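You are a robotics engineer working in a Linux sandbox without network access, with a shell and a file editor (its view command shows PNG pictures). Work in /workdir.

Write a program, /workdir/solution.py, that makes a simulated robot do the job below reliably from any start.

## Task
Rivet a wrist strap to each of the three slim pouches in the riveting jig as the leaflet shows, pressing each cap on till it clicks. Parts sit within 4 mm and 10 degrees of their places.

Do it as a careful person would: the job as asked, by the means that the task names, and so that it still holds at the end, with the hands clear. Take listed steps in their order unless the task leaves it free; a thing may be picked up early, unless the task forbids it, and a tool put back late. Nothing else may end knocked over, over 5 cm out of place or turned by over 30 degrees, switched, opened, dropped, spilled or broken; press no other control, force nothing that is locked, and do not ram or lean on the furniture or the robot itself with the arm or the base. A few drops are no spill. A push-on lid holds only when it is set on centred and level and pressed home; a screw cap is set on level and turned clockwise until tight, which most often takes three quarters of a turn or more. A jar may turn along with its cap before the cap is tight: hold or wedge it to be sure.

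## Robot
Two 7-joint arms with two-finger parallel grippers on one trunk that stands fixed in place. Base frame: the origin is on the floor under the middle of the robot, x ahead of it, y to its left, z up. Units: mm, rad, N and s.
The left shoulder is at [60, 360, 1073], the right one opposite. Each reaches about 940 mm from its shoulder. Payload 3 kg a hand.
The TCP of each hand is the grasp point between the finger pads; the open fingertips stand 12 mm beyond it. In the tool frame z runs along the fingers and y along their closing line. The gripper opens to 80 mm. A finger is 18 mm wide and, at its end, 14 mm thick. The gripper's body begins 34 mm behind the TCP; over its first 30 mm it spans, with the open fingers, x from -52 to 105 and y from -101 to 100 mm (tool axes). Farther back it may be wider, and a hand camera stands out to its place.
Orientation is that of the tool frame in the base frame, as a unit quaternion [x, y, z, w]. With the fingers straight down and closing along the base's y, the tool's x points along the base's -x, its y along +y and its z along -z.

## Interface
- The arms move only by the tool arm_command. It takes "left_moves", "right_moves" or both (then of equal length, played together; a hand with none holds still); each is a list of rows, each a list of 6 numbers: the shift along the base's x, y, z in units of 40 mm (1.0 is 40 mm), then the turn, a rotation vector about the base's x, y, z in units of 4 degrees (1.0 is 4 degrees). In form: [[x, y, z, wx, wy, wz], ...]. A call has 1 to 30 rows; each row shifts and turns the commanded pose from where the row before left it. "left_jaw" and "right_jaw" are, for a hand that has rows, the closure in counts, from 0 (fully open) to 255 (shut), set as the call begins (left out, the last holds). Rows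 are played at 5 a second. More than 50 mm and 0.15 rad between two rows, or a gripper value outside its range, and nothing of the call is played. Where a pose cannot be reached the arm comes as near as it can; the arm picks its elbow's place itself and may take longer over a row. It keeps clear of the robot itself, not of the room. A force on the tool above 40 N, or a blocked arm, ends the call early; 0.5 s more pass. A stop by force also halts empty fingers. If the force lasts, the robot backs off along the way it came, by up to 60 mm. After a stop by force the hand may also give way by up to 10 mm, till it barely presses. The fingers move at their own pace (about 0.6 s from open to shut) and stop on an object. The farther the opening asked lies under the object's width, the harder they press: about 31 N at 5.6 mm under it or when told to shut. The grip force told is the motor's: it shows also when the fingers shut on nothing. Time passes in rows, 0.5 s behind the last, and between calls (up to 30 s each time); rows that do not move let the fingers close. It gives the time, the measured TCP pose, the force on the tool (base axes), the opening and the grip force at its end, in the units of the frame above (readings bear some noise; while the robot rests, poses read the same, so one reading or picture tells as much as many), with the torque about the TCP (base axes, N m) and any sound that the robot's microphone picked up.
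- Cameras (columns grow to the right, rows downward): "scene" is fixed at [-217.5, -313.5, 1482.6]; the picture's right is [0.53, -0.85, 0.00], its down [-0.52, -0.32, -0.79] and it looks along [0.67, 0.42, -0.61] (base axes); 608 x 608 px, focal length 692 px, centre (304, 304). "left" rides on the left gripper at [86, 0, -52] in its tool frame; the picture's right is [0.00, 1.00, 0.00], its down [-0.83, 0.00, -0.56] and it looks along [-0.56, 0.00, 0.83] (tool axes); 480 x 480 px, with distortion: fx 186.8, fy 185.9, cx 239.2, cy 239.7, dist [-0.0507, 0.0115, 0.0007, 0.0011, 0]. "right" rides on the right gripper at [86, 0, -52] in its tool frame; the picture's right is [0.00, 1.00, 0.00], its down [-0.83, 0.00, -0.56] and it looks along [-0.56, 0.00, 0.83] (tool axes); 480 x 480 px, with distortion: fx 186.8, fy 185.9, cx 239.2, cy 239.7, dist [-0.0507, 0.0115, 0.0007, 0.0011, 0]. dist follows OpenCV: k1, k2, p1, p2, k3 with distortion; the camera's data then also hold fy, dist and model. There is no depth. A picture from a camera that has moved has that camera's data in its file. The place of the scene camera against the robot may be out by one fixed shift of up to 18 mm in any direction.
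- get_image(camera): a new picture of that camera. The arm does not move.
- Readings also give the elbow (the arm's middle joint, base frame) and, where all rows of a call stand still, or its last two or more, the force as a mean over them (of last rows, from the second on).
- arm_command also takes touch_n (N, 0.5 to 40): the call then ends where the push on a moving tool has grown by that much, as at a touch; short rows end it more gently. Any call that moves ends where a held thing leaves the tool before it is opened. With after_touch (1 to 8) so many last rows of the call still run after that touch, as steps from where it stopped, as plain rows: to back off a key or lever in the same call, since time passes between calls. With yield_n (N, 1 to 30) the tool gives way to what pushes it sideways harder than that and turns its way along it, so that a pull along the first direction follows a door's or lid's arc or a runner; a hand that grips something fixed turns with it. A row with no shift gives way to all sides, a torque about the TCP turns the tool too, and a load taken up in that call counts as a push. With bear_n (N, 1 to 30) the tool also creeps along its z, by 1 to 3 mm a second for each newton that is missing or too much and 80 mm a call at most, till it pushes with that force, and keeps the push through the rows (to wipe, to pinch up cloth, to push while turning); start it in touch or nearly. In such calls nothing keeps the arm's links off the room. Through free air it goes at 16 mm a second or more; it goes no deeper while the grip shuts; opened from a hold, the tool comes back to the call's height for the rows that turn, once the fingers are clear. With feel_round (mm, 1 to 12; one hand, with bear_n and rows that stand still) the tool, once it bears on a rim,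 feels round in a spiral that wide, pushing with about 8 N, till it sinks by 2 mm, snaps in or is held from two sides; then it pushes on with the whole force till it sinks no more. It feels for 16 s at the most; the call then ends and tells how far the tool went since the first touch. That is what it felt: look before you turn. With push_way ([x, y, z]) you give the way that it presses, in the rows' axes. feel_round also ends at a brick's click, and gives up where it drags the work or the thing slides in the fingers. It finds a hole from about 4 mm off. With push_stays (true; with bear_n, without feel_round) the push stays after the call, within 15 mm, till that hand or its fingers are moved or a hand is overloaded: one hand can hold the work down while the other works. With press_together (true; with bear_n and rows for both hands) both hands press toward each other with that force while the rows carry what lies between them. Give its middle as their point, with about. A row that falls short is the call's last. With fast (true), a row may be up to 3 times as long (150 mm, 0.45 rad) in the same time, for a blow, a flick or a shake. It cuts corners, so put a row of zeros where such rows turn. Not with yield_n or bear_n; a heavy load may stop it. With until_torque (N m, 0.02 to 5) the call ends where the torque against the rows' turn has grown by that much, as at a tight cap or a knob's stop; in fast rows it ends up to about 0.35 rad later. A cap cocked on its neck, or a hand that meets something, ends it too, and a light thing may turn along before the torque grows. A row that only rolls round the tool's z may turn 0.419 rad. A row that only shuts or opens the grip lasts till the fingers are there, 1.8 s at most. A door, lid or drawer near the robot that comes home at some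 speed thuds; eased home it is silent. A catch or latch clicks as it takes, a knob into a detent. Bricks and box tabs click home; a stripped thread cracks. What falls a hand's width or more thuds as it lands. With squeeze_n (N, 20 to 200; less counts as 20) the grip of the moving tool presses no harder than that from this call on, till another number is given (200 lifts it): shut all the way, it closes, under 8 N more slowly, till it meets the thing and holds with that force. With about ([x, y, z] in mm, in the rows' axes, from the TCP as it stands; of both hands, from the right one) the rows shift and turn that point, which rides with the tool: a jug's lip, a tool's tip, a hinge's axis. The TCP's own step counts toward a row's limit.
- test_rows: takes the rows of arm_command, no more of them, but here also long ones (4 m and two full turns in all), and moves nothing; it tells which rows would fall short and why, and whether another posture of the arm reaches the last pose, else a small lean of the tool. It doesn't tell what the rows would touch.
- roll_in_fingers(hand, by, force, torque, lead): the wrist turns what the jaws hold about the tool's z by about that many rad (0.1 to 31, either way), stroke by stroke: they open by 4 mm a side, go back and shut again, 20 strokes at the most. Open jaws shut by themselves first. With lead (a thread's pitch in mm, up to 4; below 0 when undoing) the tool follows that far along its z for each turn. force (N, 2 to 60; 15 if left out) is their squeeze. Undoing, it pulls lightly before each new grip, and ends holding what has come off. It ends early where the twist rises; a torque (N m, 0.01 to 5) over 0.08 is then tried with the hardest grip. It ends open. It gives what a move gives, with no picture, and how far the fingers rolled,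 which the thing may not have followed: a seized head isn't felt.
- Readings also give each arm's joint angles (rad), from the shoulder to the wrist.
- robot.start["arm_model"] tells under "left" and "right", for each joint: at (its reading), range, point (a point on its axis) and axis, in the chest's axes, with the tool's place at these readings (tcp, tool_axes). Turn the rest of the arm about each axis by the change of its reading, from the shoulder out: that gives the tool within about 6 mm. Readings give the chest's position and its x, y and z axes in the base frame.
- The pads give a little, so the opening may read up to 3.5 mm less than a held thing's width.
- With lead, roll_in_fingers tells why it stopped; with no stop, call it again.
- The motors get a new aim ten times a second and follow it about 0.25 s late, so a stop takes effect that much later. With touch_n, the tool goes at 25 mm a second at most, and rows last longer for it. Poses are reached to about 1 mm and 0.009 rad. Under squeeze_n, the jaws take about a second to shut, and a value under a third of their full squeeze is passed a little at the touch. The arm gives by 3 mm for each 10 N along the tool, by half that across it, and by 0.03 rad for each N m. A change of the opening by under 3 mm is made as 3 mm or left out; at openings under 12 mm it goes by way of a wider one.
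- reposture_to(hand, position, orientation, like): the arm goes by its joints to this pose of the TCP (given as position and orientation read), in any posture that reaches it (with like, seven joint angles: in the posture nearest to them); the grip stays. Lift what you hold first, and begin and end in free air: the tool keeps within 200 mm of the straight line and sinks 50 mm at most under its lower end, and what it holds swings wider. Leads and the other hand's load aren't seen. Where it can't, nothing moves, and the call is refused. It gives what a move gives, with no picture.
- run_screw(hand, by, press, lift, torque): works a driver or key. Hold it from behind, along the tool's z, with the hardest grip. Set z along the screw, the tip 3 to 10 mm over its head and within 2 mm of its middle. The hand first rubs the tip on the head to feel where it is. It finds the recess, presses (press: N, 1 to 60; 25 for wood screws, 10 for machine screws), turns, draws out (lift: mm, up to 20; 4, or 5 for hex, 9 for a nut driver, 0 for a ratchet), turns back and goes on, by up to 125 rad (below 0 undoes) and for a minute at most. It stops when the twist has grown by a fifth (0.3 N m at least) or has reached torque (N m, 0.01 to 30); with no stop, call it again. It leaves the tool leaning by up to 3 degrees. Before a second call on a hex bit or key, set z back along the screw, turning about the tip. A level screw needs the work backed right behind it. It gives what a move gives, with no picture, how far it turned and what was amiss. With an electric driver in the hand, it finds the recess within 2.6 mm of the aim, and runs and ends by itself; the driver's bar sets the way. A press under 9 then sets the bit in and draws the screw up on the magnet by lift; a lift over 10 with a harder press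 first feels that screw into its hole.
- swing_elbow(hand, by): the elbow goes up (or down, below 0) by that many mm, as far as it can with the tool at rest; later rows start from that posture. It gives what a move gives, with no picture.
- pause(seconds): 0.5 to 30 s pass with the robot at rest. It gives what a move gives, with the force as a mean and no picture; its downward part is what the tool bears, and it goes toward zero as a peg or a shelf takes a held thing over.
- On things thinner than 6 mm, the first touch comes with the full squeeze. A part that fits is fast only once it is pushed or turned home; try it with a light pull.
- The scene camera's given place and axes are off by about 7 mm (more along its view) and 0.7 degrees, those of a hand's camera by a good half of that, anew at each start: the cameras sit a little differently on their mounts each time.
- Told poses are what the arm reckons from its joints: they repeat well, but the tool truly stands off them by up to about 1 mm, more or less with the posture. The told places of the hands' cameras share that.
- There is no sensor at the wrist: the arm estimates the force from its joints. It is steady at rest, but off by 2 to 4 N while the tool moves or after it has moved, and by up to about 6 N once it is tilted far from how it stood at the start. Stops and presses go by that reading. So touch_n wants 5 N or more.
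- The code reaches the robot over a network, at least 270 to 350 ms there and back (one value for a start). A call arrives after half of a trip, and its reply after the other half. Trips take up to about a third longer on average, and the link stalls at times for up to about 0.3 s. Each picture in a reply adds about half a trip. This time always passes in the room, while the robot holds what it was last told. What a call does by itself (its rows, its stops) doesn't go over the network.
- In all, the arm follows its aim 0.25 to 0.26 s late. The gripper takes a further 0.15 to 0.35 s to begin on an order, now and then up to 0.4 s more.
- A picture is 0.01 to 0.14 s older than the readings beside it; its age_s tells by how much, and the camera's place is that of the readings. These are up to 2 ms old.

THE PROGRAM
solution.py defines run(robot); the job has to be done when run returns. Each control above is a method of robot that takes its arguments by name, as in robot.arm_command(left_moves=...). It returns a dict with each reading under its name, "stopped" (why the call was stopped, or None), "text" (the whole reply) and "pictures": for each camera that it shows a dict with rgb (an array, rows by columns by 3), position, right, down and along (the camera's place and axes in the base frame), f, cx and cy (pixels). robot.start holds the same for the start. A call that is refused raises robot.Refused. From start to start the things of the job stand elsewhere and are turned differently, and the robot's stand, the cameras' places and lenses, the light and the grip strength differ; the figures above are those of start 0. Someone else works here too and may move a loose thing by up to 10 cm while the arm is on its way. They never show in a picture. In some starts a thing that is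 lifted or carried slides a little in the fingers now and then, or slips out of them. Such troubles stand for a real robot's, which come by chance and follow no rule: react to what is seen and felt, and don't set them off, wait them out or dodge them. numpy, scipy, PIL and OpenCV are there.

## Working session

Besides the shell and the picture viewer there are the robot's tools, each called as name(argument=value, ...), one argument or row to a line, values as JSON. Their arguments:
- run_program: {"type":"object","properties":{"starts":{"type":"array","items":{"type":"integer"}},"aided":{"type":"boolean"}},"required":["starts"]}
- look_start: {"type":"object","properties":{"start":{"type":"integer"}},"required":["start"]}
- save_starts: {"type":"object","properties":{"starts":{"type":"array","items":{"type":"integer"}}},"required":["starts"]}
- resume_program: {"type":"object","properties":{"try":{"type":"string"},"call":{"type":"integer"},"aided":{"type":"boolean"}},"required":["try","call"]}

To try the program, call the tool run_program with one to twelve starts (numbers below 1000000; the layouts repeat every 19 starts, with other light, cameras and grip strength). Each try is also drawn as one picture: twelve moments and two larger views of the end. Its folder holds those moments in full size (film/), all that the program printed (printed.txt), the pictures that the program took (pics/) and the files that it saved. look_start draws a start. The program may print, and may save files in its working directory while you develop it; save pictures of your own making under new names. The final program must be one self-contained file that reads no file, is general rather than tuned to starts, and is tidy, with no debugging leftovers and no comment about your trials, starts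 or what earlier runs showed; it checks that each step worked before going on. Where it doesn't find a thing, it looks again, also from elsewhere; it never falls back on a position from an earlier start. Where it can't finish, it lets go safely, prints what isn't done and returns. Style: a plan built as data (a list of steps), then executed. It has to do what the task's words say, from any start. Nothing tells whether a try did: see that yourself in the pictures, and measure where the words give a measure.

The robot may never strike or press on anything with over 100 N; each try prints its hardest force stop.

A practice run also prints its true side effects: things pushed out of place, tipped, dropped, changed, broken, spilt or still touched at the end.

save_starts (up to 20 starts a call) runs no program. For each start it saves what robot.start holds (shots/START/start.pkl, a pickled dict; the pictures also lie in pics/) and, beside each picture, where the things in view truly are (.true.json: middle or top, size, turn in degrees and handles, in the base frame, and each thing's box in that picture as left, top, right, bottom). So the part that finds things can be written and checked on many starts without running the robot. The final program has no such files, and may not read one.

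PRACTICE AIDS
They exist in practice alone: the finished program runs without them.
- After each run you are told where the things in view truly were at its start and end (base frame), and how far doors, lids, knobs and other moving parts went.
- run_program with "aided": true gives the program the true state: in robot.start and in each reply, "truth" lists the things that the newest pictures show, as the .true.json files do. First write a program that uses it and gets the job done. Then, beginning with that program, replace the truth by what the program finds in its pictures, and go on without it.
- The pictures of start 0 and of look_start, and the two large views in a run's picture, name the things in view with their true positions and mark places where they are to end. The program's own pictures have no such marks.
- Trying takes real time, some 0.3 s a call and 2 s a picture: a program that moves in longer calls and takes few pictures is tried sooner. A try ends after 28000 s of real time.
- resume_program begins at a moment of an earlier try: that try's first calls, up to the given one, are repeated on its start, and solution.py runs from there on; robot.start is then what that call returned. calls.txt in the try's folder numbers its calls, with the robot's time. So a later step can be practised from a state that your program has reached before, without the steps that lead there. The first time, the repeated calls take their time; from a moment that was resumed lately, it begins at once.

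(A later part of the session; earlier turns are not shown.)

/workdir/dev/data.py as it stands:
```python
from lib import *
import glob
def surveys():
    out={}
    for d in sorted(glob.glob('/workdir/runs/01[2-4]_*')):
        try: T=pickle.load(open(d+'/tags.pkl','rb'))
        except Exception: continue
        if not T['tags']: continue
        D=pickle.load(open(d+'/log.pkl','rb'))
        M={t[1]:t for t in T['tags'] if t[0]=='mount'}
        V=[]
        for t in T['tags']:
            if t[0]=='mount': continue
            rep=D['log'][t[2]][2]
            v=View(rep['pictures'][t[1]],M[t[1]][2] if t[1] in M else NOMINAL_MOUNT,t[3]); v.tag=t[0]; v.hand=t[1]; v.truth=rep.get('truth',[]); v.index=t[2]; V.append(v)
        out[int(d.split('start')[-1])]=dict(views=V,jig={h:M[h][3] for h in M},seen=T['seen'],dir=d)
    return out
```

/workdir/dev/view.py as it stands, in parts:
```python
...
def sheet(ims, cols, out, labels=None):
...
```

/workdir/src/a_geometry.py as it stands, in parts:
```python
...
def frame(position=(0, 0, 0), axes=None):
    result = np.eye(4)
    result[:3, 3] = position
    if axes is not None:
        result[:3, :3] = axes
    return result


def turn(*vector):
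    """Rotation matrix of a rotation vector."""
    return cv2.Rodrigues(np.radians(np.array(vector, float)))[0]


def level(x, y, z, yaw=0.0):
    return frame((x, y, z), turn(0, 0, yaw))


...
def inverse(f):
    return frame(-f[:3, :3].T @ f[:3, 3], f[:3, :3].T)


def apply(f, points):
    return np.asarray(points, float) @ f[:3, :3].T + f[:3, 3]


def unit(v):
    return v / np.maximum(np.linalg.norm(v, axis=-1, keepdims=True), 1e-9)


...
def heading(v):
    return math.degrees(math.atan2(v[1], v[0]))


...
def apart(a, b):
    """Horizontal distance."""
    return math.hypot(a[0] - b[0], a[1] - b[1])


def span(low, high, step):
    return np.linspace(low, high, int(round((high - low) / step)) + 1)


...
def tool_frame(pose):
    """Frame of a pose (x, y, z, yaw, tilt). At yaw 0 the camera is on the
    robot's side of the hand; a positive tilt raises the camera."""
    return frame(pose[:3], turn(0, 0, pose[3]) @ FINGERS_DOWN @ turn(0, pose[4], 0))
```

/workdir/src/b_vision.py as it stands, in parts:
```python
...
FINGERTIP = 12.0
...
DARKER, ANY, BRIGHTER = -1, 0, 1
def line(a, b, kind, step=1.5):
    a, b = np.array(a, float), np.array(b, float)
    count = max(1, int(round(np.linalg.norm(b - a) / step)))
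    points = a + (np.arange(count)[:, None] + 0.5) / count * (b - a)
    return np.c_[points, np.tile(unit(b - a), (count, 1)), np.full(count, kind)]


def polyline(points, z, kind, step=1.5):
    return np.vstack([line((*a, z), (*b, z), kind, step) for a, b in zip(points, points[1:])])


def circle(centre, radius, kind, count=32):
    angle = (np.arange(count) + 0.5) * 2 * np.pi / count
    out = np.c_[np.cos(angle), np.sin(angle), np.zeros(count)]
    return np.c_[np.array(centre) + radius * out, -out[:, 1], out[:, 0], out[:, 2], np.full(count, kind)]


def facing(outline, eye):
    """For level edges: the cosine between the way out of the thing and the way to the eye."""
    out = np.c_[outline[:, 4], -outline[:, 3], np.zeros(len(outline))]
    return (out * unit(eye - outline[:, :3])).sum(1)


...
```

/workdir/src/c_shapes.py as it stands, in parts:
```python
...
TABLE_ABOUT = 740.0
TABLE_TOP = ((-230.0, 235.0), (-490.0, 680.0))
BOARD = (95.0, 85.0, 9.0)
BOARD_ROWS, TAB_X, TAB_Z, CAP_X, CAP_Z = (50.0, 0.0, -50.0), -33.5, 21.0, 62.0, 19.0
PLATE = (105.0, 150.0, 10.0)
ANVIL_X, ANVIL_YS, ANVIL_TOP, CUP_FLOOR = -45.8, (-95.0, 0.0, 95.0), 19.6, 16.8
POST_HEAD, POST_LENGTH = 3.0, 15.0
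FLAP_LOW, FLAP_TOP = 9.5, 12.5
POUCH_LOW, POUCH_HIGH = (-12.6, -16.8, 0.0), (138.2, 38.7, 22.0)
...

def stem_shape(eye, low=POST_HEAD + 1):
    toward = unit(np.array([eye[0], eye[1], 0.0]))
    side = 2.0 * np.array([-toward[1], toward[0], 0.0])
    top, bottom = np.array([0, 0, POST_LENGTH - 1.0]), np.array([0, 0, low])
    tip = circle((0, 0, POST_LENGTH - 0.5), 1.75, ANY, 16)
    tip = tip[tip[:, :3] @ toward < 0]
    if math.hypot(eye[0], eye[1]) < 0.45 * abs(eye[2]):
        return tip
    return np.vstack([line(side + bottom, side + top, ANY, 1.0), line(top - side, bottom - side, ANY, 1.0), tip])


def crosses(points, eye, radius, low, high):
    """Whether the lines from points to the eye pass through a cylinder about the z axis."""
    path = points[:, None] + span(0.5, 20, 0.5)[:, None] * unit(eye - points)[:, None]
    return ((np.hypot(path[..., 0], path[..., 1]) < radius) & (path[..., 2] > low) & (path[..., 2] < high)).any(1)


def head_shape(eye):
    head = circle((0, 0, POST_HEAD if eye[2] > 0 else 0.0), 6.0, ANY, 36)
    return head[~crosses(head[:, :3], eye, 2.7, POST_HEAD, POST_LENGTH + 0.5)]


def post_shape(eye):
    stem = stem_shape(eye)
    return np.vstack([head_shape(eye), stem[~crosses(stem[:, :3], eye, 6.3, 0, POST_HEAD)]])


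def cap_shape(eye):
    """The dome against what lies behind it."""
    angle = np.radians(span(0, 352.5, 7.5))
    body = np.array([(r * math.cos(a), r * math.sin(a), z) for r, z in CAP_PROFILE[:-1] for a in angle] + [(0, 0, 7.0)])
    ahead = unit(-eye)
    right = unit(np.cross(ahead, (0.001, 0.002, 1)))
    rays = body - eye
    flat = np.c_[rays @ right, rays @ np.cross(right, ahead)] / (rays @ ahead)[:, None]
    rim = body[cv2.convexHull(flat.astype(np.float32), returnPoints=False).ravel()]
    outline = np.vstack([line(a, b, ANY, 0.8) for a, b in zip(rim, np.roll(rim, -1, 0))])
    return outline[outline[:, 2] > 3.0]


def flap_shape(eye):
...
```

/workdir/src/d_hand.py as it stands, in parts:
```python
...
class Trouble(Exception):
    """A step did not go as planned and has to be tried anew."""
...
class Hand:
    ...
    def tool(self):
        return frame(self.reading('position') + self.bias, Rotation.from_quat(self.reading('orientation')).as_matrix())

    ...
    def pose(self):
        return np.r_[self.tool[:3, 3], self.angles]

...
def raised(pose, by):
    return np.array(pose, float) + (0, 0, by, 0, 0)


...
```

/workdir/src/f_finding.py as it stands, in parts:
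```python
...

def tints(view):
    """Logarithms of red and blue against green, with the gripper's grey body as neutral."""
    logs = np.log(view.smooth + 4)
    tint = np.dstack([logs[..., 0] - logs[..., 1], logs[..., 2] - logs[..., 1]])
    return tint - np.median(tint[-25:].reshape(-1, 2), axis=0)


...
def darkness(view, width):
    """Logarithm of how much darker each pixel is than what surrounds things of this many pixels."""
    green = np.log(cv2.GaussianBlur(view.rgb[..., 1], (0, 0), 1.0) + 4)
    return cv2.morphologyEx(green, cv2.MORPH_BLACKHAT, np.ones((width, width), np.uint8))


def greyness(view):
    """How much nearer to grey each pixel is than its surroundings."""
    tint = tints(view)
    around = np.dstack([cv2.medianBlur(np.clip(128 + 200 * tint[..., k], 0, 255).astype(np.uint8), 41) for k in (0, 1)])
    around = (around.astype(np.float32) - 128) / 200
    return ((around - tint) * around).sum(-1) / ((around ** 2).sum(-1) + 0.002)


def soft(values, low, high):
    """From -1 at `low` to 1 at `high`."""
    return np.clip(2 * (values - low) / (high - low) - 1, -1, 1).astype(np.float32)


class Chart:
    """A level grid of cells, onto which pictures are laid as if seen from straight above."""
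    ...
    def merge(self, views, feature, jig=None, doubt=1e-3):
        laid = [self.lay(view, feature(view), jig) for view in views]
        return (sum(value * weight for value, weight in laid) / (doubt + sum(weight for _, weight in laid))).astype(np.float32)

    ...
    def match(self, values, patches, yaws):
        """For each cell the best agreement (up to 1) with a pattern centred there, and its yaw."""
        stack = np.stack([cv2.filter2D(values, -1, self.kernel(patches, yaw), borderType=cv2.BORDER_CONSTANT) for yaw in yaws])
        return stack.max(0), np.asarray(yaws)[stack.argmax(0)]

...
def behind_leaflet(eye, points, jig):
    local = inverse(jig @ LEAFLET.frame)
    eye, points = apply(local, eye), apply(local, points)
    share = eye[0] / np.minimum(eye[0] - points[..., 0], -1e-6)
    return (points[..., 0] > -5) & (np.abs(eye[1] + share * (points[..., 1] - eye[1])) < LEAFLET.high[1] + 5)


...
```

View /workdir/tmp/a.png

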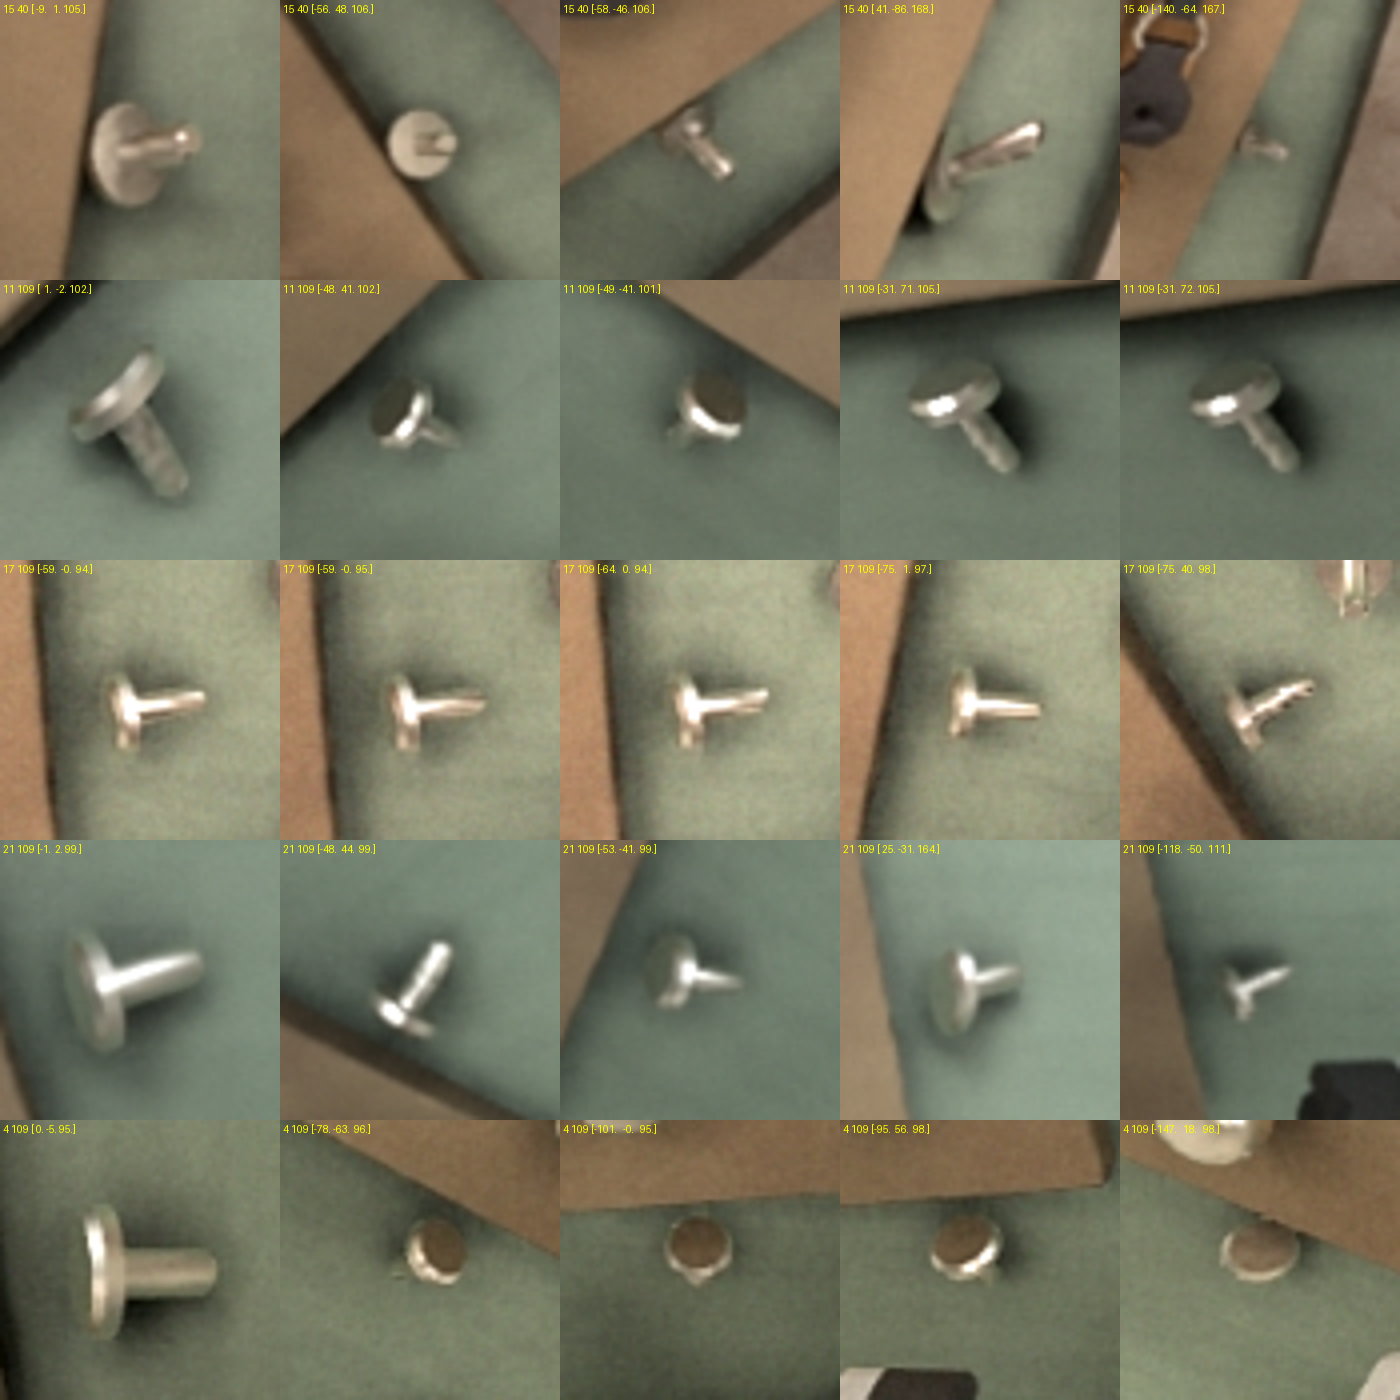

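```bash
cd /workdir; cat > src/e_room.py <<'E'


# ---------------------------------------------------------------- keeping clear
# A solid is a list of boxes; a box is the frame at its middle and its half sizes.

def box(low, high, base=np.eye(4)):
    low, high = np.array(low, float), np.array(high, float)
    return base @ frame((low + high) / 2), np.abs(high - low) / 2


def placed(base, solid):
    return [(base @ middle, half) for middle, half in solid]


def round_box(radius, low, high):
    """An upright cylinder, as the four boxes that make up an octagon."""
    return [box((-radius, -0.415 * radius, low), (radius, 0.415 * radius, high), level(0, 0, 0, yaw)) for yaw in (0, 45, 90, 135)]


LEAFLET = frame((112, 0, 0), turn(0, 21.3, 0))
LEAFLET_HALF = 210.0
TALL_THINGS = [
    box((-1, -LEAFLET_HALF, 0), (4, LEAFLET_HALF, 320), LEAFLET),
    box((0, -120, 0), (130, 120, 320), LEAFLET),
    box((233, -2000, -500), (900, 2000, 2000)),
    box((187, -2000, -500), (900, -485, 2000)),
]
JIG_SOLID = [box((-PLATE[0], -PLATE[1], 0), PLATE), box((112, -LEAFLET_HALF, 0), (233, LEAFLET_HALF, 3))] + [
    part for y in ANVIL_YS for part in (
        box((ANVIL_X - 10, y - 10, 0), (ANVIL_X + 10, y + 10, ANVIL_TOP)), box((-101, y - 12, 0), (-82, y + 12, 28)),
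        box((75, y - 25, 0), (81, y - 19, 28)), box((75, y + 42, 0), (81, y + 48, 28)))]
BOARD_SOLID = [box((-BOARD[0], -BOARD[1], 0), BOARD)] + [
    part for y in BOARD_ROWS for part in (
        box((CAP_X - 4, y - 4, 0), (CAP_X + 4, y + 4, CAP_Z + 3)), box((-96, y - 8, 0), (TAB_X - 3, y + 8, TAB_Z)),
        box((-9, y - 9, 0), (9, y + 9, BOARD[2] + 2)))]
SOLIDS = {
    'post': [box((-6, -6, 0), (6, 6, POST_HEAD)), box((-2, -2, 0), (2, 2, POST_LENGTH))],
    'pouch': [box((11, *POUCH_LOW[1:]), POUCH_HIGH), box((*POUCH_LOW[:2], FLAP_LOW), (11, POUCH_HIGH[1], FLAP_TOP))],
    'tab': [box((-55, -11, 0), (11, 11, 5)), box((-100, -12, -12), (-55, 12, 5)), box((-175, -21, -21), (-100, 21, 0))],
    'cap': [box((-6.6, -6.6, 0), (6.6, 6.6, 7))],
}
HAND_SOLID = [
    box((-20, -103, -107), (20, 103, -34)), box((-32, -32, -112), (32, 32, -88)),
    box((-52, -17, -81), (-20, 17, -44)),
    box((77, -13, -83), (112, 13, -48)), box((20, -6, -101), (80, 6, -70)),
    box((-31, -93, -153), (31, -30, -110)), box((-7, 30, -128), (7, 104, -106)),
] + round_box(45, -300, -110)
FINGER_STEPS = ((9, 0, 14.3, -6, FINGERTIP), (10.5, 7, 21, -18, -6), (10.5, 10, 30, -36, -18))
WRIST_BACK, WRIST_OFFSET, WRIST_HALF = 207.0, 88.0, (58.0, 135.0, 58.0)


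def hand_solid(opening):
    return HAND_SOLID + [box((-x, side * (opening / 2 + inner), top), (x, side * (opening / 2 + outer), tip))
                         for x, inner, outer, top, tip in FINGER_STEPS for side in (1, -1)]


def wrist_frame(hand, tool):
    """Where the forearm ends; y runs along the axis of the joint there."""
    flange = apply(tool, (0, 0, -WRIST_BACK))
    axis = unit(np.cross(tool[:3, 2], (hand.shoulder - flange) * (1, 1, 0)))
    inward = np.cross(axis, tool[:3, 2])
    return frame(flange + WRIST_OFFSET * inward, np.c_[inward, axis, tool[:3, 2]])


def reach_margin(hand, pose):
    """How much the elbow and the wrist have to spare in this pose; below zero it is out of reach."""
    arm = wrist_frame(hand, tool_frame(pose))[:3, 3] - hand.shoulder
    length, twist = np.linalg.norm(arm), (pose[3] - heading(arm)) * hand.side
    return min(length - 215, 695 - length, 3 * (twist + 200), 3 * (110 - twist))


def separation(frames, halves, solid):
    """For each of a stack of solids a lower bound on its distance from another solid."""
    others, sizes = np.array([middle for middle, _ in solid]), np.array([half for _, half in solid])
    axes = frames[:, :, None, :3, :3].swapaxes(-1, -2)
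    cosines = axes @ others[:, :3, :3]
    offset = (axes @ (others[:, :3, 3] - frames[:, :, None, :3, 3])[..., None])[..., 0]
    a, b, spread = halves[:, None, :, None], sizes[:, None, :], np.abs(cosines)
    faces = np.maximum(np.abs(offset) - a[..., 0] - (spread * b).sum(-1),
                       np.abs((offset[..., None] * cosines).sum(-2)) - sizes - (spread * a).sum(-2))
    one, two = [1, 2, 0], [2, 0, 1]
    edges = (np.abs(offset[..., two, None] * cosines[..., one, :] - offset[..., one, None] * cosines[..., two, :])
             - a[..., one, :] * spread[..., two, :] - a[..., two, :] * spread[..., one, :]
             - b[..., one] * spread[..., two] - b[..., two] * spread[..., one]) / np.sqrt(np.maximum(1 - spread ** 2, 1e-4))
    return np.maximum(faces.max(-1), np.where(spread < 0.999, edges, -np.inf).max((-1, -2))).min((1, 2))


def near(solid, point, distance):
    """The boxes of a solid that come within a horizontal distance of a point."""
    return [(middle, half) for middle, half in solid if apart(middle[:3, 3], point) - np.linalg.norm(half) < distance]


class Part:
    """A loose thing as last seen. `state` is 'loose', 'held' or 'fitted'."""

    def __init__(self, kind, place):
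        self.kind, self.frame, self.state = kind, place, 'loose'

    @property
    def position(self):
        return self.frame[:3, 3]


class Room:
    """What stands in the hands' way."""

    def __init__(self, jig):
        self.jig, self.board, self.parts = jig, None, []

    @property
    def table(self):
        return self.jig[2, 3]

    def low_things(self, but=None):
        solid = placed(self.jig, [box((-230, -490, -50), (233, 700, 0))] + JIG_SOLID)
        if self.board is not None:
            solid += placed(self.board, BOARD_SOLID)
        for part in self.parts:
            if part is not but and part.state != 'held':
                solid += placed(part.frame, SOLIDS[part.kind])
        return solid

    def gaps(self, hand, poses, opening, load=(), but=None):
        """For each pose the distance from the tall things, and from the table and what lies on it."""
        solid = hand_solid(opening) + list(load)
        tools = np.array([tool_frame(pose) for pose in poses])
        frames = tools[:, None] @ np.array([middle for middle, _ in solid])
        frames = np.concatenate([frames, [[wrist_frame(hand, tool)] for tool in tools]], 1)
        halves = np.array([half for _, half in solid] + [WRIST_HALF])
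        tall = separation(frames, halves, placed(self.jig, TALL_THINGS))
        bottoms = frames[..., 2, 3] - (np.abs(frames[..., 2, :3]) * halves).sum(-1) - self.table
        low = bottoms.min(1) - LOW_THINGS_TOP
        close = low < 10
        if close.any():
            deep = bottoms.min(0) < LOW_THINGS_TOP + 10
            places = frames[close][:, deep, :3, 3].reshape(-1, 3)
            centre = places.mean(0)
            radius = max(apart(centre, place) for place in places) + np.linalg.norm(halves[deep], axis=1).max() + 10
            low[close] = separation(frames[close][:, deep], halves[deep], near(self.low_things(but), centre, radius))
        return tall, np.minimum(low, 10)

    def passes(self, hand, way, opening, load, but, needs):
        """Whether the hand keeps the needed gaps all along a way."""
        for a, b in zip(way, way[1:]):
            count = 2 + int(max(np.linalg.norm((b - a)[:3]) / 10, np.abs(b - a)[3:].max() / 4))
            poses = np.linspace(a, b, count)
            tall, low = self.gaps(hand, poses, opening, load, but)
            if tall.min() < needs[0] or low.min() < needs[1] or min(reach_margin(hand, pose) for pose in poses) < needs[2]:
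                return False
        return True

    def needs(self, hand, poses, opening, load, but):
        """The gaps to keep near these poses: the usual ones, or less where they leave no more."""
        tall, low = self.gaps(hand, poses, opening, load, but)
        return min(12, tall.min() - 1.5), min(5, low.min() - 0.5), min(-10, *(reach_margin(hand, pose) - 5 for pose in poses))

    def way_out(self, hand, pose, opening, load=(), but=None):
        """Poses that lead from a pose up to the height for crossing, from where the hand can draw back."""
        needs = self.needs(hand, [pose], opening, load, but)
        outward = math.copysign(1, pose[1] - self.jig[1, 3])
        lowest = min(middle[2, 3] - np.abs(middle[2, :3]) @ half for middle, half in placed(tool_frame(pose), hand_solid(opening) + list(load)))
        rise = max(0.0, self.table + LOW_THINGS_TOP + 5 - lowest)
        for back, aside in ((0, 0), (15, 0), (35, 0), (0, 25), (0, 50), (5, 50), (0, 75), (5, 75), (0, 100)):
            beside = pose + (-back, aside * outward, 0, 0, 0)
            way = [pose, beside, raised(beside, rise)]
            drawn = np.r_[min(beside[0], self.jig[0, 3] + 20), way[-1][1:]]
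            if self.passes(hand, way, opening, load, but, needs) and self.passes(hand, [way[-1], drawn], opening, load, but, (*needs[:2], -999)):
                return way
        return None

    def route(self, hand, goal, opening, load=(), but=None):
        """Poses that lead from where the hand is to the goal, over the things and round the leaflet."""
        out, back = self.way_out(hand, hand.pose, opening, load, but), self.way_out(hand, goal, opening, load, but)
        if out and back:
            needs = self.needs(hand, [out[0], out[-1], back[0], back[-1]], opening, load, but)
            if apart(out[0], goal) < 40 and self.passes(hand, [out[0], goal], opening, load, but, needs):
                return [goal]
            for lift, limit in itertools.product((0, 20), (math.inf, 60, 20, -20, -60, -110)):
                ends = [np.r_[min(pose[0], self.jig[0, 3] + limit), raised(pose, lift)[1:]] for pose in (out[-1], back[-1])]
                for bend in ([], [np.r_[self.jig[0, 3] - 20, np.mean(ends, 0)[1:]]]):
                    way = [out[-1], ends[0], *bend, ends[1], back[-1]]
                    if self.passes(hand, way, opening, load, but, needs):
                        way = out + way[1:-1] + back[::-1]
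                        return [b for a, b in zip(way, way[1:]) if np.linalg.norm(b - a) > 0.01] or [goal]
        raise Trouble(f'no clear way for the {hand.name} arm')
E
python - <<'E'
p='/workdir/src/c_shapes.py'; s=open(p).read()
s=s.replace("TABLE_TOP = (","LOW_THINGS_TOP = 34.0\nTABLE_TOP = (")
a=s.index("def stem_shape"); b=s.index("def cap_shape")
s=s[:a]+'''def stem_shape(eye, low=POST_HEAD + 1):
    toward = unit(np.array([eye[0], eye[1], 0.0]))
    side = 2.0 * np.array([-toward[1], toward[0], 0.0])
    top, bottom = np.array([0, 0, POST_LENGTH - 1.0]), np.array([0, 0, low])
    tip = circle((0, 0, POST_LENGTH - 0.5), 1.75, ANY, 16)
    if math.hypot(eye[0], eye[1]) < 0.3 * abs(eye[2]):
        return tip
    tip = tip[tip[:, :3] @ toward * eye[2] < 0]
    return np.vstack([line(side + bottom, side + top, ANY, 1.0), line(top - side, bottom - side, ANY, 1.0), tip])


def crosses(points, eye, radius, low, high):
    """Whether the lines from points to the eye pass through a cylinder about the z axis."""
    path = points[:, None] + span(0.5, 20, 0.5)[:, None] * unit(eye - points)[:, None]
    return ((np.hypot(path[..., 0], path[..., 1]) < radius) & (path[..., 2] > low) & (path[..., 2] < high)).any(1)


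def head_shape(eye):
    """The face of a post's head that is in view and, seen from the side, the rim's other edge."""
    shown, other = (POST_HEAD, 0.0) if eye[2] > 0 else (0.0, POST_HEAD)
    head = circle((0, 0, shown), 6.0, ANY, 36)
    if unit(eye)[2] < 0.45:
        rim = circle((0, 0, other), 6.0, ANY, 36)
        head = np.vstack([head, rim[facing(rim, eye) > 0]])
    return head[~crosses(head[:, :3], eye, 2.7, POST_HEAD, POST_LENGTH + 0.5)]


def post_shape(eye):
    stem = stem_shape(eye)
    return np.vstack([head_shape(eye), stem[~crosses(stem[:, :3], eye, 6.3, 0, POST_HEAD)]])


def board_shape(eye):
    x, y, z = BOARD
    edges = np.vstack([polyline([(-x + 4, -y), (x, -y), (x, y), (-x + 4, y)], z, ANY, 5)])
    rings = [circle((0, row, z + 1.5), 8.5, ANY, 16) for row in BOARD_ROWS]
    return np.vstack([edges[facing(edges, eye) < 0.3], *rings])


'''+s[b:]
open(p,'w').write(s)
p='/workdir/src/f_finding.py'; s=open(p).read()
s=s.replace("inverse(jig @ LEAFLET.frame)","inverse(jig @ LEAFLET)").replace("LEAFLET.high[1] + 5","LEAFLET_HALF + 5")
a=s.index("def greyness"); b=s.index("def soft")
s=s[:a]+'''def shine(view):
    """How much each pixel looks like bright steel: grey without being dark, or a small glint."""
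    grey = soft(np.linalg.norm(tints(view) - STEEL_TINT, axis=-1), 0.12, 0.04)
    green = np.log(view.smooth[..., 1] + 4)
    glint = green - np.log(cv2.medianBlur(view.smooth[..., 1].astype(np.uint8), 21) + 4.0)
    return np.minimum(np.maximum(grey, soft(glint, 0.1, 0.4)), soft(darkness(view, 41), 0.75, 0.45))


'''+s[b:]
s=s.replace("def tints(view):","STEEL_TINT = (-0.01, -0.055)\n\n\ndef tints(view):")
s+='''

def spot_steel(views, jig, xs=TABLE_TOP[0], ys=TABLE_TOP[1], height=4.0):
    """Places where something small and steely lies at about this height."""
    chart = Chart(jig, xs, ys, height, 1.5)
    patches = [((-13, -13), (13, 13), -1), ((-8.5, -8.5), (8.5, 8.5), 0), ((-4.6, -4.6), (4.6, 4.6), 1)]
    score, _ = chart.match(chart.merge(views, shine, jig, 0.02), patches, [0])
    return chart, score
'''
open(p,'w').write(s)
E
cd dev; cat > t10.py <<'E'
from data import *
S=surveys(); ims=[]
def im(v,k=2): return cv2.resize(np.clip(128+127*v[::-1,::-1],0,255).astype(np.uint8),None,fx=k,fy=k,interpolation=cv2.INTER_NEAREST)
for s in (2,9,19,26,22,29,4,6,11,15,17,14):
    d=S[s]; V=d['views']; jig=d['jig']['right']
    ch,sc=spot_steel([v for v in V if v.tag=='survey'],jig,(-230,235),(-490,100),6)
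    I=Image.fromarray(im(sc*3-1,1)).convert('RGB'); dr=ImageDraw.Draw(I)
    for t in d['seen']:
        if 'post' in t['name']:
            p=apply(inverse(jig),t['centre']); u,w=(100-p[1])/1.5,(235-p[0])/1.5; dr.ellipse([u-10,w-10,u+10,w+10],outline=(255,0,0))
    ims.append(I)
sheet(ims,4,'a.png')
E
python t10.py
```

```text
(no output)
```

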